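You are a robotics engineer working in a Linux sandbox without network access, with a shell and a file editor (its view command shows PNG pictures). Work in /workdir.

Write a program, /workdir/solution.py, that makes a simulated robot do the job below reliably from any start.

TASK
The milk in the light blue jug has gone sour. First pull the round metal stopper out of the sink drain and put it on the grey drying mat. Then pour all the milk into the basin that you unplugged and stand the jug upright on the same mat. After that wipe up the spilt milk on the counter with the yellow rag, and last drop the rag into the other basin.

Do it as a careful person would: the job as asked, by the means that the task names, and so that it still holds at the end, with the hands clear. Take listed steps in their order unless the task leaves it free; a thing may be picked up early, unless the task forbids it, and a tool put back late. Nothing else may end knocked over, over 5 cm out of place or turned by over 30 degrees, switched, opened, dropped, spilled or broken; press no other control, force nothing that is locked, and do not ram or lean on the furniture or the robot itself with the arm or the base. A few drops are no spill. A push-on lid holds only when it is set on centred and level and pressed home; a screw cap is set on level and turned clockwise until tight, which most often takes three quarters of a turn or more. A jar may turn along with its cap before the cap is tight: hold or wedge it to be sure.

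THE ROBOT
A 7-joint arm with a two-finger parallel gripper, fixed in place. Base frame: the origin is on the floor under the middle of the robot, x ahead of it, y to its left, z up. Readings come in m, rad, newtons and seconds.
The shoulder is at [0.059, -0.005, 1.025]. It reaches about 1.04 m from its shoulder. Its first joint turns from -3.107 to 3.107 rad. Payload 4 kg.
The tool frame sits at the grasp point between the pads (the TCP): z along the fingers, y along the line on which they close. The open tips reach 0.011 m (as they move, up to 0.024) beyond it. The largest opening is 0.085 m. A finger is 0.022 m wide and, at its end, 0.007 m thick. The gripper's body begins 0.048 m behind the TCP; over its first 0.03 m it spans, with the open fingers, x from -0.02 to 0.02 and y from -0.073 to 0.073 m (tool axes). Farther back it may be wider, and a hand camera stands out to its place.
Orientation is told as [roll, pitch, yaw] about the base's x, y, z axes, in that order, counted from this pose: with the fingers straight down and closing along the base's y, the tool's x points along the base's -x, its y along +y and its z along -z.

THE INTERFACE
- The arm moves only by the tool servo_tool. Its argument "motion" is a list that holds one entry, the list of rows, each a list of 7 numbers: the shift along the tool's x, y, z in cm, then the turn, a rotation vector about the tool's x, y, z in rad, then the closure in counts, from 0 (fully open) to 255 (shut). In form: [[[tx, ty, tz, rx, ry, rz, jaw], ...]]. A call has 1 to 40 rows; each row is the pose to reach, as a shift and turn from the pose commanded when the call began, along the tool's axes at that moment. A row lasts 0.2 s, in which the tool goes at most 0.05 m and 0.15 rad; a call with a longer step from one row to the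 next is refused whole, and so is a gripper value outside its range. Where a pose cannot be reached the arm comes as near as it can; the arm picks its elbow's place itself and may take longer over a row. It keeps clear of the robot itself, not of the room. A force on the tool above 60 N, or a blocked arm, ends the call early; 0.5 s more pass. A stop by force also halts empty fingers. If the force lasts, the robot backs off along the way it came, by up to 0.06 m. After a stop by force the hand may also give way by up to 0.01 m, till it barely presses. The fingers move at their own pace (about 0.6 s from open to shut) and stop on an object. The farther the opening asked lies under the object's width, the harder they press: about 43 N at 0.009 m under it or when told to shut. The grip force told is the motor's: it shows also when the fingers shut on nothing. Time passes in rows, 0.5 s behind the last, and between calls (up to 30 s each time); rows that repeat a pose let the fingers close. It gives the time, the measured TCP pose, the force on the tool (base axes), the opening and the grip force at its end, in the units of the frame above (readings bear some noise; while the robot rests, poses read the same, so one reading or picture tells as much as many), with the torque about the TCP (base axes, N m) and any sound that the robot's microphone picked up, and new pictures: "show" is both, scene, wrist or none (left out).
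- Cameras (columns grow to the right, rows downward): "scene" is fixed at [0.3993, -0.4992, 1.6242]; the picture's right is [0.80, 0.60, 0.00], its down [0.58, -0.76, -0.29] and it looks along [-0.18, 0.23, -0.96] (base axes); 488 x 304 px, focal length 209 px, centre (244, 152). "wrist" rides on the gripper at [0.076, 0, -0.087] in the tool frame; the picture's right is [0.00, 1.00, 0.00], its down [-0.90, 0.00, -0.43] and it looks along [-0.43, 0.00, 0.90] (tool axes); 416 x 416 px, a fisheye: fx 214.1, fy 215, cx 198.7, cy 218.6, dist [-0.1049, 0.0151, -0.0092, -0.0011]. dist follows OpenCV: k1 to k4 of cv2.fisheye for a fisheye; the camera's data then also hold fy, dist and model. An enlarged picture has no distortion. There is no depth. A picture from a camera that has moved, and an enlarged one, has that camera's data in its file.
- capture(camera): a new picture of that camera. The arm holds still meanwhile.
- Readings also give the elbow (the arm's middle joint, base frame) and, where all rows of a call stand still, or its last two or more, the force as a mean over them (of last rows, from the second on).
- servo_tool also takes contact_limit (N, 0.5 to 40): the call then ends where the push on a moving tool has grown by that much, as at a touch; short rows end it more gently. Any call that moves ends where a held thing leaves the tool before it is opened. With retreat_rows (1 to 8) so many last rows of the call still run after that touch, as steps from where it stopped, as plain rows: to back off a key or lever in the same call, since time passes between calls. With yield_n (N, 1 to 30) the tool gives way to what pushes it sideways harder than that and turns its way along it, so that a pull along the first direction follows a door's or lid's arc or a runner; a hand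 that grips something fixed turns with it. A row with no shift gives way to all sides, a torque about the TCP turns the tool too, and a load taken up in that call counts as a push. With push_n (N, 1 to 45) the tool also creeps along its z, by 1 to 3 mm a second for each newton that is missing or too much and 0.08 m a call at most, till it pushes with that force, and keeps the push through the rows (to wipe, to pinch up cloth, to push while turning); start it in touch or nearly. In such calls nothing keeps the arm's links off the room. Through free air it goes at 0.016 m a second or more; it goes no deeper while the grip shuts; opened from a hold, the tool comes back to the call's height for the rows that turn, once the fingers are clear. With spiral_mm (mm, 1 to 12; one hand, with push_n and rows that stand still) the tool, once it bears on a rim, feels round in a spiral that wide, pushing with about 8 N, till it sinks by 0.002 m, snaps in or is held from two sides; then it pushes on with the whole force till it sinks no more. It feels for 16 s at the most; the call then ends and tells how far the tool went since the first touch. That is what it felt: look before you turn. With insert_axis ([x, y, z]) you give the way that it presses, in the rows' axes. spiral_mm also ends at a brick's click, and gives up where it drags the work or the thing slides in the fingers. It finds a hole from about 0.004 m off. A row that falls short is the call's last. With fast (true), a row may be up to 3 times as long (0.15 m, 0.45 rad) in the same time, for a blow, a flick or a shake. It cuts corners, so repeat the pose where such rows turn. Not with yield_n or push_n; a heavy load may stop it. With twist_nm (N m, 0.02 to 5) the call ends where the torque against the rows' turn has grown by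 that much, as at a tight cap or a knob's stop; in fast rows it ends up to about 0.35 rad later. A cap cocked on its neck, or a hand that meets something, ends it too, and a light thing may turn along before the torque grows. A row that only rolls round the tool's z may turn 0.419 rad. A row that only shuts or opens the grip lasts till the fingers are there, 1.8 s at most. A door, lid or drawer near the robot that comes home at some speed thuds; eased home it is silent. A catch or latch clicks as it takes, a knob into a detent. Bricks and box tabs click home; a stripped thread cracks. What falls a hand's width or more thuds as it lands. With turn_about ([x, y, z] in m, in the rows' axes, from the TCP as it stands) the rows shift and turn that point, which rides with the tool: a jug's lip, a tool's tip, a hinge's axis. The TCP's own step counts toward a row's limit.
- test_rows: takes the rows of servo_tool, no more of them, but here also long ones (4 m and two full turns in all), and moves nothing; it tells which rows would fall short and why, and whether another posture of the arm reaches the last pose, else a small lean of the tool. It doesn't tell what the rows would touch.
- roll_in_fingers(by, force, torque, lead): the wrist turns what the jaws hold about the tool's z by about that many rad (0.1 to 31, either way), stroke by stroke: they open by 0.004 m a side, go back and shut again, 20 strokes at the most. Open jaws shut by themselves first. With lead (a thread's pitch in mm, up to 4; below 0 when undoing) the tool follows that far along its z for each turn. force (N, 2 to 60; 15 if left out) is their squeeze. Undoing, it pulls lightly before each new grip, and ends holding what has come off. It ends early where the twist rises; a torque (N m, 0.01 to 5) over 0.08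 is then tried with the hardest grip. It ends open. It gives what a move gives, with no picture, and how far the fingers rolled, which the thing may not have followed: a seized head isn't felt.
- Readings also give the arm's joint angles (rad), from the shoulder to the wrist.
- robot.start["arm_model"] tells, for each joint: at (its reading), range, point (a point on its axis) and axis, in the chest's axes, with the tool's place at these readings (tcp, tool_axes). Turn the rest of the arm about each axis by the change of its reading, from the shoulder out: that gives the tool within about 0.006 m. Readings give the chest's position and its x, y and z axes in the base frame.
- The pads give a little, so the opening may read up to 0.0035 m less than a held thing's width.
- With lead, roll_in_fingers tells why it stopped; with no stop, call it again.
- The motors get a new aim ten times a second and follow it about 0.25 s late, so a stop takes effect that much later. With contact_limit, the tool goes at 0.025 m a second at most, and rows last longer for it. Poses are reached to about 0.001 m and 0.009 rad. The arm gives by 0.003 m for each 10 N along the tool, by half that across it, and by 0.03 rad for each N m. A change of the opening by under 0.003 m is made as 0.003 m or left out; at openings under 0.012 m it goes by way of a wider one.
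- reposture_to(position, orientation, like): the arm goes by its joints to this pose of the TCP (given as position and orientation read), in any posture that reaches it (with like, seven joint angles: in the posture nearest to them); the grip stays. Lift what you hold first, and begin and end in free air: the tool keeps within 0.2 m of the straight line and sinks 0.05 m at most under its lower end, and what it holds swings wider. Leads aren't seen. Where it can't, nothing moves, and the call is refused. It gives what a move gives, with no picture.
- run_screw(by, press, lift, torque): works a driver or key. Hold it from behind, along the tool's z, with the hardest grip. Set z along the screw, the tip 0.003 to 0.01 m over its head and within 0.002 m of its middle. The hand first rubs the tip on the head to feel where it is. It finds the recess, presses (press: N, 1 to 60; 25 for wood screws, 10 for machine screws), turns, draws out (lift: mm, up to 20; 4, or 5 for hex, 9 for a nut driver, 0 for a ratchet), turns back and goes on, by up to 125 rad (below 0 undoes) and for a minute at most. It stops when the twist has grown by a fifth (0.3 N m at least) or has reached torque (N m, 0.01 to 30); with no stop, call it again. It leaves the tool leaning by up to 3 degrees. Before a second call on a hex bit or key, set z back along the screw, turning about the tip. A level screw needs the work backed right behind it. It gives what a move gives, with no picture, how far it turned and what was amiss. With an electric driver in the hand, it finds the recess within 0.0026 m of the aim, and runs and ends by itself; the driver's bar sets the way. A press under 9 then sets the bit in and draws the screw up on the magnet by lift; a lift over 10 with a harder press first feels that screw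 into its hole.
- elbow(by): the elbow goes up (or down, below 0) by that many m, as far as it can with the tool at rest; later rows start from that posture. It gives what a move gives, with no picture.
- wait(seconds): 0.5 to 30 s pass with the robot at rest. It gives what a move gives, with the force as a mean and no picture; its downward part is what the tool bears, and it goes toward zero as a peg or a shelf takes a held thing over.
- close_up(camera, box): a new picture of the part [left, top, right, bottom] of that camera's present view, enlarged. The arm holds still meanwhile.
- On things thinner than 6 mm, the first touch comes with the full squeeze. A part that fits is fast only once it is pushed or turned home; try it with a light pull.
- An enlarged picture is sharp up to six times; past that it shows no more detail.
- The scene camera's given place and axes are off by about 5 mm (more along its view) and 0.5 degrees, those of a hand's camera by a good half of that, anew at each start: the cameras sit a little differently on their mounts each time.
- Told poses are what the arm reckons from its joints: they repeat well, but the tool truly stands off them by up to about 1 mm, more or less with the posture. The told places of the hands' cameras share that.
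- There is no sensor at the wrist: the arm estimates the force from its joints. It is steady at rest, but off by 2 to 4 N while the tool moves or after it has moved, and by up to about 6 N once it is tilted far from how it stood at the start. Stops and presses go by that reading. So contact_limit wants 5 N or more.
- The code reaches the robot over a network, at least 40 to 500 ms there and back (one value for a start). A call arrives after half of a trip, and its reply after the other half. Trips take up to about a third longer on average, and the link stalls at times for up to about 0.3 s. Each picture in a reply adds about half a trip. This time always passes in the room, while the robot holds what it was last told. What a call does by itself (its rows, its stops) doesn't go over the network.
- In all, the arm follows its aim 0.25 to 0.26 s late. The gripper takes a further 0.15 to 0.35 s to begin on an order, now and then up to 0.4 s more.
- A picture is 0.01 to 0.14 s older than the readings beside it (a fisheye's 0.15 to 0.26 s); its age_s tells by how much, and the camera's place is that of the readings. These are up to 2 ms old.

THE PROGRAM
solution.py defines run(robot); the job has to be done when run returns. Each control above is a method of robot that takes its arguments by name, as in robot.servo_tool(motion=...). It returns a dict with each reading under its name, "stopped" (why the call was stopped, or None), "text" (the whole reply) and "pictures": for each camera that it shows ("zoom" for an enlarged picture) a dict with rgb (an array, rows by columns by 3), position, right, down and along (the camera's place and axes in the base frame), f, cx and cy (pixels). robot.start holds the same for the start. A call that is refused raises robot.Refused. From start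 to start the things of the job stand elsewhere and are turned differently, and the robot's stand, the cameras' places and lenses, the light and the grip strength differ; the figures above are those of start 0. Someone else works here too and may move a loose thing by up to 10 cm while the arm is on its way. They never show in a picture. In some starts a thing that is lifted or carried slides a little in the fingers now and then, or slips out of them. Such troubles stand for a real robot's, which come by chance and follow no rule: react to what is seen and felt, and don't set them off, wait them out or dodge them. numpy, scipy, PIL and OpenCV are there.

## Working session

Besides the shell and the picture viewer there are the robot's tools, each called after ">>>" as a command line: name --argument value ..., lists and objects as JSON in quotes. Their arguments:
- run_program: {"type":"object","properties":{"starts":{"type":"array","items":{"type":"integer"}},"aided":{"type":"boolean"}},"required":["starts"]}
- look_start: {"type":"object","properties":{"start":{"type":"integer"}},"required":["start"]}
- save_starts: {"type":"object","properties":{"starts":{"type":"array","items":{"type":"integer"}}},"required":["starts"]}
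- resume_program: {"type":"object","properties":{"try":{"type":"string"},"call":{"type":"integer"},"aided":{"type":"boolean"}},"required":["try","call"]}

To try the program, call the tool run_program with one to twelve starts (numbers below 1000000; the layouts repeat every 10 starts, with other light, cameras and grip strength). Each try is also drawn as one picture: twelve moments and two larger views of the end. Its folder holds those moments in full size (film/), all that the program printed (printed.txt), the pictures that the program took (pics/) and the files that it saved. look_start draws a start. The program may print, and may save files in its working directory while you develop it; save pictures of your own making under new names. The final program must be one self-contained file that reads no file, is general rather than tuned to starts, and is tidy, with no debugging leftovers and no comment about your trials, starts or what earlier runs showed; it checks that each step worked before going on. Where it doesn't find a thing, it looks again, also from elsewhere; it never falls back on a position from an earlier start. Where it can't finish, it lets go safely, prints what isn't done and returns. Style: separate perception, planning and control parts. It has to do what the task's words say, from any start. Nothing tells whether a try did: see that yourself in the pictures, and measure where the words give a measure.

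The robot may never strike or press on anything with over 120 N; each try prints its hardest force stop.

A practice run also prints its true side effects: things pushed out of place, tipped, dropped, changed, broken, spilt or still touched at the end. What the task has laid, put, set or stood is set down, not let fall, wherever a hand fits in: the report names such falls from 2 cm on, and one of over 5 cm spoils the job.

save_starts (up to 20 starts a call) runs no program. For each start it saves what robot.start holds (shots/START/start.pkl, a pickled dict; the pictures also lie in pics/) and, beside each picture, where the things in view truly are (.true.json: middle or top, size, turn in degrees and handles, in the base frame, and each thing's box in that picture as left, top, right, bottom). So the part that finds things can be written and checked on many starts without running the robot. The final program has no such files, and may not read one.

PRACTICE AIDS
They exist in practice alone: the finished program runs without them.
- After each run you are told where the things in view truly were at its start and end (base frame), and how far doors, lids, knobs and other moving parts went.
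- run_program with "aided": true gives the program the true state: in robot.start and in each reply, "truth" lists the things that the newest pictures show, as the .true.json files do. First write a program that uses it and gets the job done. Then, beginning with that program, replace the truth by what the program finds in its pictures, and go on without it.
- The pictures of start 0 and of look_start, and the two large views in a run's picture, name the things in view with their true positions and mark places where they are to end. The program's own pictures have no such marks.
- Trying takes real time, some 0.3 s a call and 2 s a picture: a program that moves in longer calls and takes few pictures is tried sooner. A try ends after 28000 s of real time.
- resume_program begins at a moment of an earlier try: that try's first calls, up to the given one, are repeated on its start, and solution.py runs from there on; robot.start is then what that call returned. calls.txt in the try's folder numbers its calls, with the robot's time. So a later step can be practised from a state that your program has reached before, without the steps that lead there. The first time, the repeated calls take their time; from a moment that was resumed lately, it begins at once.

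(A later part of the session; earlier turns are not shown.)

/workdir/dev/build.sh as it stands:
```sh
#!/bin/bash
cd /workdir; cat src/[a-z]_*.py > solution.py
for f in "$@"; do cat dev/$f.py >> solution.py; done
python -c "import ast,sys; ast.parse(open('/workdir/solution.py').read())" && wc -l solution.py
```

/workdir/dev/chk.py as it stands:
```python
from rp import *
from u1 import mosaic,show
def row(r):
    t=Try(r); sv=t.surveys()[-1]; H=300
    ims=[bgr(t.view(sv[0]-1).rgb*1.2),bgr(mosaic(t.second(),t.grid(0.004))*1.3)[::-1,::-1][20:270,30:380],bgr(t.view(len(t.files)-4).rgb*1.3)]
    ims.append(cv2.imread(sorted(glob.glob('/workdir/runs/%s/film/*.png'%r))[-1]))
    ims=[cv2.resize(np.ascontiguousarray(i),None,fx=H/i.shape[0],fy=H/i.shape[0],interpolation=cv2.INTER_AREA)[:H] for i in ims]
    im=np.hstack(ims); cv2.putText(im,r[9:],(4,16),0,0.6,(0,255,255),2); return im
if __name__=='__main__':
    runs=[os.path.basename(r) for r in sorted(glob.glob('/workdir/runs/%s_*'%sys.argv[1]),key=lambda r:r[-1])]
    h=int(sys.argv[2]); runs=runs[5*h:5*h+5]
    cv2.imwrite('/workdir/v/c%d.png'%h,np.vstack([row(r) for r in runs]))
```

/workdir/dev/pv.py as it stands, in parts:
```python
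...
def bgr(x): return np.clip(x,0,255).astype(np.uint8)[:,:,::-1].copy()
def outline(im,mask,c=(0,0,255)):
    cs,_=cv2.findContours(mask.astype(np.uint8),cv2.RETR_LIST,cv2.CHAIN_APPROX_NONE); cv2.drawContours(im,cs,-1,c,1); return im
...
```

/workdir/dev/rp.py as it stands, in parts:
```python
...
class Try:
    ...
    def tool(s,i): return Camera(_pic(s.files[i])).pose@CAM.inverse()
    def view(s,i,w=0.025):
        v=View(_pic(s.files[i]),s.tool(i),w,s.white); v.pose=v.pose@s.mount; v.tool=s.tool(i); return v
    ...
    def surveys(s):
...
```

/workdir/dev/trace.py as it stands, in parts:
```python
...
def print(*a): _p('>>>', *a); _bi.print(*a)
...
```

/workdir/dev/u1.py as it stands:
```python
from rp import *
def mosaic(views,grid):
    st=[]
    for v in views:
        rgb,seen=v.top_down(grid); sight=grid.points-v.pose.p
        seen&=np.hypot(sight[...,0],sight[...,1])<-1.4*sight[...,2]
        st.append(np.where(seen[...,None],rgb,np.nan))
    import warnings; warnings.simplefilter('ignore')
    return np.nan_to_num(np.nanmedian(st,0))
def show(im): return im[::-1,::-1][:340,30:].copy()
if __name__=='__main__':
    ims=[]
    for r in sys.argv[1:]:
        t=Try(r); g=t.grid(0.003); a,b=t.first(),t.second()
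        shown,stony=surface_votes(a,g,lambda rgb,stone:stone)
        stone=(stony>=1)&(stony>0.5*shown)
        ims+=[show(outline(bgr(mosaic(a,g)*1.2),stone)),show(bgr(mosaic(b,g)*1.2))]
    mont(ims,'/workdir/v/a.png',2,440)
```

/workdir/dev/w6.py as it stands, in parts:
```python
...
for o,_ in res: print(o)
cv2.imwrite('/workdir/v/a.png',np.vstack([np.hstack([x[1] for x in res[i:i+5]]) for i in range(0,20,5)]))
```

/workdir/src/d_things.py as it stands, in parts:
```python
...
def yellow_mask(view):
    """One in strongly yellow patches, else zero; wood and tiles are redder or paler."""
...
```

```bash
cd /workdir && dev/build.sh; awk '/ROOM/{f=1} /# pour/{f=0} f' runs/049_start802269/log.txt | grep "ROOM\|turn_jug\|take_jug\|jugfit\|>>>" | cut -c1-120; diff dev/solution_v044.py solution.py
```

```text
1596 solution.py
ROOM 0.0
  jugfit [0.2063 0.3772 0.9158] yaw -102.3 tilt 0.0 q 1.00 err [1.3 1.3 0.8] yaw -0.3 truetilt 0
# turn_jug t 174.9
  jugfit [0.2078 0.3764 0.914 ] yaw -102.2 tilt 0.0 q 0.70 err [ 1.8  3.  -1. ] yaw -0.2 truetilt 0
  jugfit [0.2058 0.3693 0.9154] yaw -96.6 tilt 0.0 q 0.97 err [1.5 0.9 0.4] yaw -0.6 truetilt 0
# take_jug t 192.8
>>> Setback: the arm fell short of a pose
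ROOM 0.05
  jugfit [0.2058 0.3694 0.9159] yaw -96.2 tilt 0.0 q 0.99 err [1.5 0.8 0.9] yaw -0.2 truetilt 0
# turn_jug t 207.1
  jugfit [0.2075 0.3688 0.9139] yaw -96.1 tilt 0.0 q 0.75 err [ 1.9  2.5 -1.1] yaw -0.1 truetilt 0
  jugfit [0.2212 0.3817 0.9156] yaw -96.5 tilt 0.0 q 0.96 err [1.1 1.  0.6] yaw 0.5 truetilt 0
# take_jug t 225.6
>>> Setback: the arm fell short of a pose
ROOM 0.1
  jugfit [0.2211 0.3815 0.9156] yaw -96.9 tilt 0.0 q 1.00 err [1.3 0.9 0.6] yaw 0.1 truetilt 0
# turn_jug t 238.7
  jugfit [0.2224 0.381  0.9143] yaw -96.9 tilt 0.0 q 0.78 err [ 1.7  2.3 -0.7] yaw 0.1 truetilt 0
  jugfit [0.2361 0.3926 0.9158] yaw -91.6 tilt 0.0 q 0.96 err [ 1.4 -0.3  0.8] yaw 0.4 truetilt 0
# take_jug t 257.4
  jugfit [0.2355 0.3937 0.9139] yaw -91.8 tilt 0.0 q 0.87 err [ 0.3 -0.9 -1.1] yaw 0.2 truetilt 0
  jugfit [0.2358 0.3932 0.9142] yaw -93.1 tilt 0.0 q 0.84 err [ 0.8 -0.5 -0.8] yaw -1.1 truetilt 0
  jugfit [0.2379 0.3896 0.9256] yaw -91.7 tilt 2.1 q 0.88 err [2.3 1.6 0.6] yaw 0.3 truetilt 2
526c526,527
<     yellow = (blue < -0.55) & (red < -0.3 * blue) & (red > -0.05) & (brightness(view.rgb) > 45) & (view.usable > 0)
---
>     reddest = -blue * np.interp(blue, [-1.05, -0.85], [0.37, 0.3])  # shaded folds are deeper and redder
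>     yellow = (blue < -0.55) & (red < reddest) & (red > -0.05) & (brightness(view.rgb) > 45) & (view.usable > 0)
729a731,740
> def free_places(view, jug):
>     """Places near a standing jug, seen from above, that have only bare stone or the jug itself round them."""
>     grid = Grid(jug.p, 0.2, 0.004)
>     itself = morph(view.sample(blueness(view), grid.points) > 0.03, cv2.MORPH_DILATE, 0.016 / grid.cell)
>     itself = (itself & (grid.distances(jug.p) < 0.13)) | (grid.distances(jug.p) < 0.08)
>     free = morph(bare_stone([view], grid) | itself, cv2.MORPH_CLOSE, 0.012 / grid.cell)
>     roomy = (grid.clearance(free) > 0.07) & (grid.distances(jug.p) < 0.11)
>     return grid.points[::5, ::5][roomy[::5, ::5]]
> 
> 
865a877
>         self.room = 0.18  # how far the arm is to stay from its limits at the jug's handle
953,954c965,979
<     def handle_margins(self, place, yaws):
<         return self.kinematics.margins([self.handle_approach(upright(place, yaw)) for yaw in yaws])
---
>     def handy_jug(self, jug, places):
>         """A pose in which the arm has room to take the jug's handle, or None if the jug stands well enough.
> 
>         The handle points roughly back at the robot. The jug goes to one of the other places only if room is short.
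>         """
>         goals = [upright(place, self.azimuth(place) - radians(angle))
>                  for place in (jug.p, *places) for angle in (165, 160, 170, 155, 175, 150, 145)]
>         present, *margins = self.kinematics.margins([self.handle_approach(pose) for pose in [jug] + goals])
>         slides = np.array([apart(goal.p, jug.p) for goal in goals])
>         ample = self.room + np.where(slides > 0, 0.06, 0.12)
>         goal = goals[np.argmax(np.minimum(margins, ample) - 1.2 * slides)]
>         distance, angle = gap(jug, goal)
>         if (distance < 0.01 and angle < radians(5)) or (angle < radians(20) and present > self.room):
>             return None
>         return goal
956,963c981,982
<     def handiest_yaw(self, place):
<         """The direction of the handle, roughly back at the robot, in which the arm has most room to take it."""
<         yaws = self.azimuth(place) - np.radians([165, 160, 170, 155, 175, 150, 145])
<         return yaws[np.argmax(np.minimum(self.handle_margins(place, yaws), 0.3))]
< 
<     def handle_is_handy(self, jug):
<         off = abs(wrap(jug.yaw - self.handiest_yaw(jug.p)))
<         return off < radians(5) or (off < radians(20) and self.handle_margins(jug.p, [jug.yaw])[0] > 0.18)
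---
>     def jug_turn(self, jug, goal, lag):
>         """The angle and poses of a stroke that takes the jug by its wall to a goal, turning it all or part of the way.
965,966c984,985
<     def jug_turn(self, jug):
<         """A stroke that takes the jug by its wall and turns it on the spot until its handle is handy, or part way."""
---
>         The stroke overshoots by the angle that the jug is expected to lag.
>         """
968,970c987,989
<             poses = [Pose(at_height(jug.p, jug.p[2] + 0.106) + 0.038 * heading(angle),
<                           hand_axes(angle + facing, math.pi / 2 - lean))
<                      for angle in jug.yaw + side + np.linspace(0, amount, count)]
---
>             angles = jug.yaw + side + np.linspace(0, amount, count)
>             poses = [Pose(place + 0.106 * UP + 0.038 * heading(angle), hand_axes(angle + facing, math.pi / 2 - lean))
>                      for place, angle in zip(np.linspace(jug.p, goal.p, count), angles)]
976c995,997
<         for amount in wrap(self.handiest_yaw(jug.p) - jug.yaw) * np.array([1, 0.66, 0.5, 0.33, 0.2]):
---
>         whole = wrap(goal.yaw - jug.yaw)
>         whole += np.clip(whole, -lag, lag)
>         for amount in whole * np.array([1, 0.66, 0.5, 0.33, 0.2]):
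984c1005,1006
<                 return stroke(*min(options)[1:], amount, 2 + int(abs(amount) / 0.08))
---
>                 count = 2 + int(max(abs(amount) / 0.08, apart(jug.p, goal.p) / 0.004))
>                 return amount, stroke(*min(options)[1:], amount, count)
1299c1321
<         jug, full = self.locate_jug()
---
>         jug, full, places = self.locate_jug()
1301,1306c1323
<             for _ in range(5):
<                 if self.plan.handle_is_handy(jug) or self.stands_on_mat(jug):
<                     break
<                 self.turn_jug(jug)
<                 jug, _ = self.locate_jug()
<             grip = self.take_jug(jug)
---
>             grip = self.take_jug(self.make_jug_handy(jug, places))
1309c1326
<             jug, full = self.locate_jug()
---
>             jug, full, _ = self.locate_jug()
1320c1337
<         """The pose of the standing jug, and whether there is milk in it, which shows only from straight above."""
---
>         """The standing jug's pose, whether it holds milk, and the free places round it, all from straight above."""
1330c1347,1348
<                     return upright(place, jug.yaw), holds_milk(view, jug)
---
>                     standing = upright(place, jug.yaw)
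>                     return standing, holds_milk(view, jug), free_places(view, standing)
1340c1358,1372
<     def turn_jug(self, jug):
---
>     def make_jug_handy(self, jug, places):
>         """Turn the jug until its handle can be taken; each stroke makes up for how far the one before lagged."""
>         lag = radians(2)
>         for _ in range(5):
>             goal = self.plan.handy_jug(jug, places)
>             if goal is None or self.stands_on_mat(jug):
>                 break
>             amount, (over, *stroke) = self.plan.jug_turn(jug, goal, lag)
>             expected = jug.yaw + amount
>             self.turn_jug(jug, over, stroke)
>             jug, _, places = self.locate_jug()
>             lag = np.clip(np.sign(amount) * wrap(expected - jug.yaw), 0, radians(9))
>         return jug
> 
>     def turn_jug(self, jug, over, stroke):
1342d1373
<         over, *stroke = self.plan.jug_turn(jug)
1532c1563
<         """Set down what is held where it was taken, and withdraw the hand into free air."""
---
>         """Set down what is held where it was taken, and withdraw; after a stall, plan for more room from then on."""
1534a1566
>             self.plan.room += 0.05
```

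>>> run_program --starts '[120450,231561,342672,453783,564894,675905,786016,897127,908238,119349]'

```text
start 120450: the program ran to its end; ended at 393 s after 205 calls; force stops 0; side effects: none; picture: runs/050_start120450/film.png
truly, at the start (base frame, m): sink stopper middle [0.38, -0.493, 0.742], turned -45.0 degrees; drying mat middle [0.763, -0.092, 0.917], turned -46.0 degrees; milk jug middle [0.502, 0.153, 0.975], turned 9.0 degrees; washing-up sink middle [0.38, -0.493, 0.811], turned -45.0 degrees; yellow rag middle [0.176, -0.566, 0.915], its own corners [[0.098, -0.528, 0.884], [0.207, -0.639, 0.881], [0.253, -0.602, 0.896], [0.145, -0.49, 0.894]], 47% lying open; disposer sink middle [0.101, -0.772, 0.824], turned -45.0 degrees; loofah scrubber middle [0.259, -0.646, 0.938]
truly, at the end (base frame, m): sink stopper middle [0.531, -0.087, 0.935], turned -13.0 degrees; drying mat middle [0.763, -0.092, 0.917], turned -46.0 degrees; milk jug middle [0.628, -0.197, 0.979], turned -144.0 degrees; washing-up sink middle [0.38, -0.493, 0.811], turned -45.0 degrees; yellow rag middle [0.092, -0.656, 0.757], its own corners [[0.078, -0.724, 0.749], [0.149, -0.627, 0.749], [0.113, -0.608, 0.748], [0.039, -0.627, 0.748]], 50% lying open; disposer sink middle [0.101, -0.772, 0.824], turned -45.0 degrees; loofah scrubber middle [0.259, -0.646, 0.938]
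truly, parts that move: faucet lever turns from 0 (shut) to 28 (open) degrees: -0 at the start, -0 to -0 on the way, -0 at the end; faucet spout turns from -45 (shut) to 45 (open) degrees: 33 at the start, 33 to 33 on the way, 33 at the end; range front right burner dial turns from 0 (shut) to 240 (open) degrees: 0 at the start, 0 to 0 on the way, 0 at the end; range back right burner dial turns from 0 (shut) to 240 (open) degrees: 0 at the start, 0 to 0 on the way, 0 at the end; faucet mixer turns from -40 (shut) to 40 (open) degrees: 30 at the start, 30 to 30 on the way, 30 at the end; disposer plate turns from 0 (shut) to 360 (open) degrees: 0 at the start, 0 to 0 on the way, 0 at the end; narrow drawer slides from 0 (shut) to 420 (open) mm: 0 at the start, 0 to 0 on the way, 0 at the end
All steps are done.

start 231561: the program ran to its end; ended at 392 s after 192 calls; force stops 0; side effects: none; picture: runs/050_start231561/film.png
truly, at the start (base frame, m): sink stopper middle [0.617, 0.12, 0.742], turned 0.0 degrees; drying mat middle [0.646, 0.615, 0.917], turned -1.0 degrees; milk jug middle [0.239, 0.554, 0.975], turned 0.0 degrees; washing-up sink middle [0.617, 0.12, 0.811], turned 0.0 degrees; yellow rag middle [0.524, -0.076, 0.915], its own corners [[0.443, -0.104, 0.884], [0.598, -0.106, 0.881], [0.604, -0.047, 0.896], [0.448, -0.044, 0.894]], 47% lying open; disposer sink middle [0.617, -0.275, 0.824], turned 0.0 degrees
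truly, at the end (base frame, m): sink stopper middle [0.48, 0.46, 0.935], turned 7.0 degrees; drying mat middle [0.646, 0.615, 0.917], turned -1.0 degrees; milk jug middle [0.624, 0.444, 0.979], turned -93.0 degrees; washing-up sink middle [0.617, 0.12, 0.811], turned 0.0 degrees; yellow rag middle [0.537, -0.199, 0.76], its own corners [[0.545, -0.245, 0.748], [0.569, -0.137, 0.748], [0.493, -0.159, 0.748], [0.497, -0.204, 0.748]], 48% lying open; disposer sink middle [0.617, -0.275, 0.824], turned 0.0 degrees; loofah scrubber middle [0.64, -0.074, 0.938]; faucet lever middle [0.833, -0.075, 1.063], turned to -0.0 degrees (shut 0.0, open 28.0); faucet spout middle [0.824, -0.085, 1.008], turned to 33.0 degrees (shut -45.0, open 45.0)
truly, parts that move: faucet lever turns from 0 (shut) to 28 (open) degrees: -0 at the start, -0 to -0 on the way, -0 at the end; faucet spout turns from -45 (shut) to 45 (open) degrees: 33 at the start, 33 to 33 on the way, 33 at the end; faucet mixer turns from -40 (shut) to 40 (open) degrees: 30 at the start, 30 to 30 on the way, 30 at the end; disposer plate turns from 0 (shut) to 360 (open) degrees: 0 at the start, 0 to 0 on the way, 0 at the end; narrow drawer slides from 0 (shut) to 420 (open) mm: 0 at the start, 0 to 0 on the way, 0 at the end; hand soap pump slides from 0 (shut) to 13 (open) mm: -0 at the start, -0 to -0 on the way, -0 at the end
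All steps are done.

start 342672: the program ran to its end; ended at 431 s after 194 calls; force stops 0; side effects: none; picture: runs/050_start342672/film.png
truly, at the start (base frame, m): sink stopper middle [0.451, -0.493, 0.742], turned -45.0 degrees; drying mat middle [0.867, -0.059, 0.917], turned -46.0 degrees; milk jug middle [0.549, 0.107, 0.975], turned -52.0 degrees; washing-up sink middle [0.451, -0.493, 0.811], turned -45.0 degrees; yellow rag middle [0.246, -0.566, 0.915], its own corners [[0.169, -0.528, 0.884], [0.278, -0.639, 0.881], [0.324, -0.602, 0.896], [0.215, -0.49, 0.894]], 47% lying open; disposer sink middle [0.171, -0.772, 0.824], turned -45.0 degrees
truly, at the end (base frame, m): sink stopper middle [0.64, -0.052, 0.935], turned -17.0 degrees; drying mat middle [0.867, -0.059, 0.917], turned -46.0 degrees; milk jug middle [0.735, -0.163, 0.979], turned -136.0 degrees; washing-up sink middle [0.451, -0.493, 0.811], turned -45.0 degrees; yellow rag middle [0.169, -0.664, 0.759], its own corners [[0.14, -0.713, 0.748], [0.243, -0.642, 0.748], [0.188, -0.615, 0.748], [0.127, -0.636, 0.748]], 50% lying open; disposer sink middle [0.171, -0.772, 0.824], turned -45.0 degrees; loofah scrubber middle [0.33, -0.646, 0.938]
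truly, parts that move: faucet spout turns from -45 (shut) to 45 (open) degrees: 33 at the start, 33 to 33 on the way, 33 at the end; faucet lever turns from 0 (shut) to 28 (open) degrees: -0 at the start, -0 to -0 on the way, -0 at the end; faucet mixer turns from -40 (shut) to 40 (open) degrees: 30 at the start, 30 to 30 on the way, 30 at the end; disposer plate turns from 0 (shut) to 360 (open) degrees: 0 at the start, 0 to 0 on the way, 0 at the end; narrow drawer slides from 0 (shut) to 420 (open) mm: 0 at the start, 0 to 0 on the way, 0 at the end; hand soap pump slides from 0 (shut) to 13 (open) mm: -0 at the start, -0 to -0 on the way, -0 at the end
All steps are done.

start 453783: the program ran to its end; ended at 453 s after 206 calls; force stops 0; side effects: none; picture: runs/050_start453783/film.png
truly, at the start (base frame, m): sink stopper middle [0.717, 0.02, 0.742], turned 0.0 degrees; drying mat middle [0.705, 0.581, 0.917], turned -1.0 degrees; milk jug middle [0.312, 0.562, 0.975], turned 1.0 degrees; washing-up sink middle [0.717, 0.02, 0.811], turned 0.0 degrees; yellow rag middle [0.624, -0.176, 0.915], its own corners [[0.543, -0.204, 0.884], [0.698, -0.206, 0.881], [0.704, -0.147, 0.896], [0.548, -0.144, 0.894]], 47% lying open; disposer sink middle [0.717, -0.375, 0.824], turned 0.0 degrees; loofah scrubber middle [0.74, -0.174, 0.938]
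truly, at the end (base frame, m): sink stopper middle [0.539, 0.428, 0.935], turned -2.0 degrees; drying mat middle [0.705, 0.581, 0.917], turned -1.0 degrees; milk jug middle [0.684, 0.415, 0.979], turned -90.0 degrees; washing-up sink middle [0.717, 0.02, 0.811], turned 0.0 degrees; yellow rag middle [0.636, -0.297, 0.757], its own corners [[0.661, -0.346, 0.749], [0.681, -0.232, 0.748], [0.616, -0.267, 0.748], [0.598, -0.32, 0.748]], 49% lying open; disposer sink middle [0.717, -0.375, 0.824], turned 0.0 degrees; loofah scrubber middle [0.74, -0.174, 0.938]
truly, parts that move: faucet spout turns from -45 (shut) to 45 (open) degrees: 33 at the start, 33 to 33 on the way, 33 at the end; faucet lever turns from 0 (shut) to 28 (open) degrees: -0 at the start, -0 to -0 on the way, -0 at the end; faucet mixer turns from -40 (shut) to 40 (open) degrees: 30 at the start, 30 to 30 on the way, 30 at the end; first sink cabinet door turns from 0 (shut) to 90 (open) degrees: 0 at the start, 0 to 0 on the way, 0 at the end; narrow drawer slides from 0 (shut) to 420 (open) mm: 0 at the start, 0 to 0 on the way, 0 at the end; disposer plate turns from 0 (shut) to 360 (open) degrees: 0 at the start, 0 to 0 on the way, 0 at the end; hand soap pump slides from 0 (shut) to 13 (open) mm: -0 at the start, -0 to -0 on the way, -0 at the end
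Setback: stopped in row 19: the held thing left the tool; the commanded pose is now the measured one
All steps are done.

start 564894: the program ran to its end; ended at 372 s after 205 calls; force stops 0; side effects: none; picture: runs/050_start564894/film.png
truly, at the start (base frame, m): sink stopper middle [0.451, -0.422, 0.742], turned -45.0 degrees; drying mat middle [0.858, -0.129, 0.917], turned -46.0 degrees; milk jug middle [0.52, 0.197, 0.975], turned 170.0 degrees; washing-up sink middle [0.451, -0.422, 0.811], turned -45.0 degrees; yellow rag middle [0.246, -0.495, 0.915], its own corners [[0.169, -0.457, 0.884], [0.278, -0.569, 0.881], [0.324, -0.531, 0.896], [0.215, -0.419, 0.894]], 47% lying open; disposer sink middle [0.171, -0.701, 0.824], turned -45.0 degrees
truly, at the end (base frame, m): sink stopper middle [0.63, -0.129, 0.935], turned -22.0 degrees; drying mat middle [0.858, -0.129, 0.917], turned -46.0 degrees; milk jug middle [0.73, -0.23, 0.979], turned -137.0 degrees; washing-up sink middle [0.451, -0.422, 0.811], turned -45.0 degrees; yellow rag middle [0.171, -0.591, 0.756], its own corners [[0.148, -0.648, 0.749], [0.244, -0.572, 0.748], [0.179, -0.544, 0.748], [0.132, -0.579, 0.748]], 52% lying open; disposer sink middle [0.171, -0.701, 0.824], turned -45.0 degrees; loofah scrubber middle [0.33, -0.575, 0.938]
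truly, parts that move: faucet lever turns from 0 (shut) to 28 (open) degrees: -0 at the start, -0 to -0 on the way, -0 at the end; faucet spout turns from -45 (shut) to 45 (open) degrees: 33 at the start, 33 to 33 on the way, 33 at the end; disposer plate turns from 0 (shut) to 360 (open) degrees: 0 at the start, 0 to 0 on the way, 0 at the end; narrow drawer slides from 0 (shut) to 420 (open) mm: 0 at the start, 0 to 0 on the way, 0 at the end; faucet mixer turns from -40 (shut) to 40 (open) degrees: 30 at the start, 30 to 30 on the way, 30 at the end; lighter trigger slides from 0 (shut) to 8 (open) mm: -0 at the start, -0 to -0 on the way, -0 at the end
Setback: the rag is not where it was
All steps are done.

start 675905: the program ran to its end; ended at 354 s after 191 calls; force stops 0; side effects: none; picture: runs/050_start675905/film.png
truly, at the start (base frame, m): sink stopper middle [0.617, 0.22, 0.742], turned 0.0 degrees; drying mat middle [0.699, 0.715, 0.917], turned -1.0 degrees; milk jug middle [0.224, 0.686, 0.975], turned -141.0 degrees; washing-up sink middle [0.617, 0.22, 0.811], turned 0.0 degrees; yellow rag middle [0.524, 0.024, 0.915], its own corners [[0.443, -0.004, 0.884], [0.598, -0.006, 0.881], [0.604, 0.053, 0.896], [0.448, 0.056, 0.894]], 47% lying open; disposer sink middle [0.617, -0.175, 0.824], turned 0.0 degrees
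truly, at the end (base frame, m): sink stopper middle [0.54, 0.552, 0.935], turned -4.0 degrees; drying mat middle [0.699, 0.715, 0.917], turned -1.0 degrees; milk jug middle [0.696, 0.545, 0.979], turned -97.0 degrees; washing-up sink middle [0.617, 0.22, 0.811], turned 0.0 degrees; yellow rag middle [0.528, -0.086, 0.757], its own corners [[0.505, -0.045, 0.749], [0.501, -0.146, 0.75], [0.569, -0.144, 0.748], [0.58, -0.061, 0.748]], 51% lying open; disposer sink middle [0.617, -0.175, 0.824], turned 0.0 degrees; loofah scrubber middle [0.64, 0.026, 0.938]; faucet lever middle [0.833, 0.025, 1.063], turned to -0.0 degrees (shut 0.0, open 28.0); faucet spout middle [0.824, 0.015, 1.008], turned to 33.0 degrees (shut -45.0, open 45.0)
truly, parts that move: faucet lever turns from 0 (shut) to 28 (open) degrees: -0 at the start, -0 to -0 on the way, -0 at the end; faucet spout turns from -45 (shut) to 45 (open) degrees: 33 at the start, 33 to 33 on the way, 33 at the end; faucet mixer turns from -40 (shut) to 40 (open) degrees: 30 at the start, 30 to 30 on the way, 30 at the end; hand soap pump slides from 0 (shut) to 13 (open) mm: -0 at the start, -0 to -0 on the way, -0 at the end; narrow drawer slides from 0 (shut) to 420 (open) mm: 0 at the start, 0 to 0 on the way, 0 at the end; disposer plate turns from 0 (shut) to 360 (open) degrees: 0 at the start, 0 to 0 on the way, 0 at the end
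All steps are done.

start 786016: the program ran to its end; ended at 422 s after 210 calls; force stops 0; side effects: none; picture: runs/050_start786016/film.png
truly, at the start (base frame, m): sink stopper middle [0.38, -0.422, 0.742], turned -45.0 degrees; drying mat middle [0.762, -0.105, 0.917], turned -46.0 degrees; milk jug middle [0.405, 0.192, 0.975], turned 47.0 degrees; washing-up sink middle [0.38, -0.422, 0.811], turned -45.0 degrees; yellow rag middle [0.175, -0.495, 0.915], its own corners [[0.098, -0.457, 0.884], [0.207, -0.569, 0.881], [0.253, -0.531, 0.896], [0.144, -0.419, 0.894]], 47% lying open; disposer sink middle [0.1, -0.701, 0.824], turned -45.0 degrees; loofah scrubber middle [0.259, -0.576, 0.938]
truly, at the end (base frame, m): sink stopper middle [0.529, -0.097, 0.935], turned -18.0 degrees; drying mat middle [0.762, -0.105, 0.917], turned -46.0 degrees; milk jug middle [0.619, -0.207, 0.979], turned -143.0 degrees; washing-up sink middle [0.38, -0.422, 0.811], turned -45.0 degrees; yellow rag middle [0.097, -0.59, 0.759], its own corners [[0.068, -0.646, 0.748], [0.171, -0.572, 0.748], [0.121, -0.535, 0.748], [0.051, -0.563, 0.75]], 51% lying open; disposer sink middle [0.1, -0.701, 0.824], turned -45.0 degrees; loofah scrubber middle [0.259, -0.576, 0.938]; faucet lever middle [0.395, -0.712, 1.063], turned to -0.0 degrees (shut 0.0, open 28.0)
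truly, parts that move: faucet lever turns from 0 (shut) to 28 (open) degrees: -0 at the start, -0 to -0 on the way, -0 at the end; faucet spout turns from -45 (shut) to 45 (open) degrees: 33 at the start, 33 to 33 on the way, 33 at the end; faucet mixer turns from -40 (shut) to 40 (open) degrees: 30 at the start, 30 to 30 on the way, 30 at the end; range front right burner dial turns from 0 (shut) to 240 (open) degrees: 0 at the start, 0 to 0 on the way, 0 at the end; disposer plate turns from 0 (shut) to 360 (open) degrees: 0 at the start, 0 to 0 on the way, 0 at the end; narrow drawer slides from 0 (shut) to 420 (open) mm: 0 at the start, 0 to 0 on the way, 0 at the end
All steps are done.

start 897127: the program ran to its end; ended at 382 s after 200 calls; force stops 0; side effects: none; picture: runs/050_start897127/film.png
truly, at the start (base frame, m): sink stopper middle [0.617, -0.08, 0.742], turned 0.0 degrees; drying mat middle [0.605, 0.498, 0.917], turned -1.0 degrees; milk jug middle [0.225, 0.475, 0.975], turned -71.0 degrees; washing-up sink middle [0.617, -0.08, 0.811], turned 0.0 degrees; yellow rag middle [0.524, -0.276, 0.915], its own corners [[0.443, -0.304, 0.884], [0.598, -0.306, 0.881], [0.604, -0.247, 0.896], [0.448, -0.244, 0.894]], 47% lying open; disposer sink middle [0.617, -0.475, 0.824], turned 0.0 degrees; bamboo dish rack middle [0.618, 0.57, 1.046], turned -1.0 degrees; tall candle middle [0.807, 0.361, 1.021], turned -30.0 degrees
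truly, at the end (base frame, m): sink stopper middle [0.435, 0.34, 0.935], turned 28.0 degrees; drying mat middle [0.605, 0.498, 0.917], turned -1.0 degrees; milk jug middle [0.582, 0.331, 0.979], turned -91.0 degrees; washing-up sink middle [0.617, -0.08, 0.811], turned 0.0 degrees; yellow rag middle [0.521, -0.388, 0.761], its own corners [[0.553, -0.434, 0.748], [0.559, -0.347, 0.75], [0.486, -0.357, 0.748], [0.487, -0.432, 0.748]], 43% lying open; disposer sink middle [0.617, -0.475, 0.824], turned 0.0 degrees; loofah scrubber middle [0.64, -0.274, 0.938]
truly, parts that move: range front right burner dial turns from 0 (shut) to 240 (open) degrees: 0 at the start, 0 to 0 on the way, 0 at the end; faucet lever turns from 0 (shut) to 28 (open) degrees: -0 at the start, -0 to -0 on the way, -0 at the end; faucet spout turns from -45 (shut) to 45 (open) degrees: 33 at the start, 33 to 33 on the way, 33 at the end; faucet mixer turns from -40 (shut) to 40 (open) degrees: 30 at the start, 30 to 30 on the way, 30 at the end; disposer plate turns from 0 (shut) to 360 (open) degrees: 0 at the start, 0 to 0 on the way, 0 at the end; narrow drawer slides from 0 (shut) to 420 (open) mm: 0 at the start, 0 to 0 on the way, 0 at the end; hand soap pump slides from 0 (shut) to 13 (open) mm: -0 at the start, -0 to -0 on the way, -0 at the end
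All steps are done.

start 908238: the program ran to its end; ended at 408 s after 205 calls; force stops 0; side effects: none; picture: runs/050_start908238/film.png
truly, at the start (base frame, m): sink stopper middle [0.617, 0.12, 0.742], turned 0.0 degrees; drying mat middle [0.605, 0.663, 0.917], turned -1.0 degrees; milk jug middle [0.276, 0.624, 0.975], turned 112.0 degrees; washing-up sink middle [0.617, 0.12, 0.811], turned 0.0 degrees; yellow rag middle [0.524, -0.076, 0.915], its own corners [[0.443, -0.104, 0.884], [0.598, -0.106, 0.881], [0.604, -0.047, 0.896], [0.448, -0.044, 0.894]], 47% lying open; disposer sink middle [0.617, -0.275, 0.824], turned 0.0 degrees; loofah scrubber middle [0.64, -0.074, 0.938]
truly, at the end (base frame, m): sink stopper middle [0.447, 0.497, 0.935], turned 8.0 degrees; drying mat middle [0.605, 0.663, 0.917], turned -1.0 degrees; milk jug middle [0.595, 0.491, 0.979], turned -88.0 degrees; washing-up sink middle [0.617, 0.12, 0.811], turned 0.0 degrees; yellow rag middle [0.536, -0.193, 0.759], its own corners [[0.552, -0.258, 0.748], [0.585, -0.132, 0.748], [0.501, -0.183, 0.748], [0.502, -0.202, 0.748]], 47% lying open; disposer sink middle [0.617, -0.275, 0.824], turned 0.0 degrees; loofah scrubber middle [0.64, -0.074, 0.938]; faucet lever middle [0.833, -0.075, 1.063], turned to -0.0 degrees (shut 0.0, open 28.0); faucet spout middle [0.824, -0.085, 1.008], turned to 33.0 degrees (shut -45.0, open 45.0)
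truly, parts that move: faucet lever turns from 0 (shut) to 28 (open) degrees: -0 at the start, -0 to -0 on the way, -0 at the end; faucet spout turns from -45 (shut) to 45 (open) degrees: 33 at the start, 33 to 33 on the way, 33 at the end; faucet mixer turns from -40 (shut) to 40 (open) degrees: 30 at the start, 30 to 30 on the way, 30 at the end; first sink cabinet door turns from 0 (shut) to 90 (open) degrees: 0 at the start, 0 to 0 on the way, 0 at the end; narrow drawer slides from 0 (shut) to 420 (open) mm: 0 at the start, 0 to 0 on the way, 0 at the end; disposer plate turns from 0 (shut) to 360 (open) degrees: 0 at the start, 0 to 0 on the way, 0 at the end; hand soap pump slides from 0 (shut) to 13 (open) mm: -0 at the start, -0 to -0 on the way, -0 at the end
All steps are done.

start 119349: the program ran to its end; ended at 446 s after 220 calls; force stops 0; side effects: none; picture: runs/050_start119349/film.png
truly, at the start (base frame, m): sink stopper middle [0.567, -0.13, 0.742], turned 0.0 degrees; drying mat middle [0.555, 0.436, 0.917], turned -1.0 degrees; milk jug middle [0.215, 0.422, 0.975], turned 90.0 degrees; washing-up sink middle [0.567, -0.13, 0.811], turned 0.0 degrees; yellow rag middle [0.474, -0.326, 0.915], its own corners [[0.393, -0.354, 0.884], [0.548, -0.356, 0.881], [0.554, -0.297, 0.896], [0.398, -0.294, 0.894]], 47% lying open; disposer sink middle [0.567, -0.525, 0.824], turned 0.0 degrees; glass candle middle [0.11, 0.63, 0.993], turned 0.0 degrees; bamboo dish rack middle [0.568, 0.508, 1.046], turned -1.0 degrees
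truly, at the end (base frame, m): sink stopper middle [0.458, 0.278, 0.935], turned 35.0 degrees; drying mat middle [0.555, 0.436, 0.917], turned -1.0 degrees; milk jug middle [0.596, 0.264, 0.979], turned -97.0 degrees; washing-up sink middle [0.567, -0.13, 0.811], turned 0.0 degrees; yellow rag middle [0.483, -0.446, 0.757], its own corners [[0.539, -0.476, 0.748], [0.511, -0.388, 0.75], [0.452, -0.424, 0.748], [0.425, -0.458, 0.748]], 51% lying open; disposer sink middle [0.567, -0.525, 0.824], turned 0.0 degrees; loofah scrubber middle [0.59, -0.324, 0.938]; faucet lever middle [0.783, -0.325, 1.063], turned to -0.0 degrees (shut 0.0, open 28.0)
truly, parts that move: range front right burner dial turns from 0 (shut) to 240 (open) degrees: 0 at the start, 0 to 0 on the way, 0 at the end; faucet lever turns from 0 (shut) to 28 (open) degrees: -0 at the start, -0 to -0 on the way, -0 at the end; faucet spout turns from -45 (shut) to 45 (open) degrees: 33 at the start, 33 to 33 on the way, 33 at the end; faucet mixer turns from -40 (shut) to 40 (open) degrees: 30 at the start, 30 to 30 on the way, 30 at the end; disposer plate turns from 0 (shut) to 360 (open) degrees: 0 at the start, 0 to 0 on the way, 0 at the end; narrow drawer slides from 0 (shut) to 420 (open) mm: 0 at the start, 0 to 0 on the way, 0 at the end; hand soap pump slides from 0 (shut) to 13 (open) mm: -0 at the start, -0 to -0 on the way, -0 at the end
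All steps are done.
```

```bash
cd /workdir/dev && (python chk.py 050 0 & python chk.py 050 1; wait) 2>&1 | tail -5; python - <<'E'
from rp import *
ims=[]
for r,sel in (('050_start453783',lambda t:range(9,17)),('050_start564894',lambda t:range(t.surveys()[0][-1]+3,t.surveys()[0][-1]+11))):
    t=Try(r); row=[]
    for i in sel(t):
        v=t.view(i,0.085); im=bgr(v.rgb*1.2); outline(im,yellow_mask(v)>0)
        cv2.putText(im,r[9:]+' '+str(t.nums[i]),(5,25),0,0.8,(255,255,255),2); row.append(cv2.resize(im,(300,300))); print(r,t.nums[i],v.tool.p)
    ims+= [np.hstack(row[:4]),np.hstack(row[4:])]
cv2.imwrite('/workdir/v/a.png',np.vstack(ims))
E
```

```text
050_start453783 48 [0.581 0.019 0.957]
050_start453783 52 [0.713 0.02  0.854]
050_start453783 67 [0.453 0.353 1.089]
050_start453783 70 [0.569 0.362 1.046]
050_start453783 85 [0.453 0.352 1.09 ]
050_start453783 90 [0.263 0.471 1.104]
050_start453783 94 [0.297 0.528 1.079]
050_start453783 104 [0.264 0.477 1.104]
050_start564894 174 [ 0.17  -0.441  1.083]
050_start564894 177 [ 0.28  -0.398  1.081]
050_start564894 180 [ 0.257 -0.494  1.038]
050_start564894 186 [ 0.171 -0.439  1.093]
050_start564894 189 [ 0.28  -0.397  1.093]
050_start564894 192 [ 0.252 -0.491  1.038]
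050_start564894 202 [0.486 0.147 1.137]
050_start564894 210 [0.486 0.147 1.137]
```

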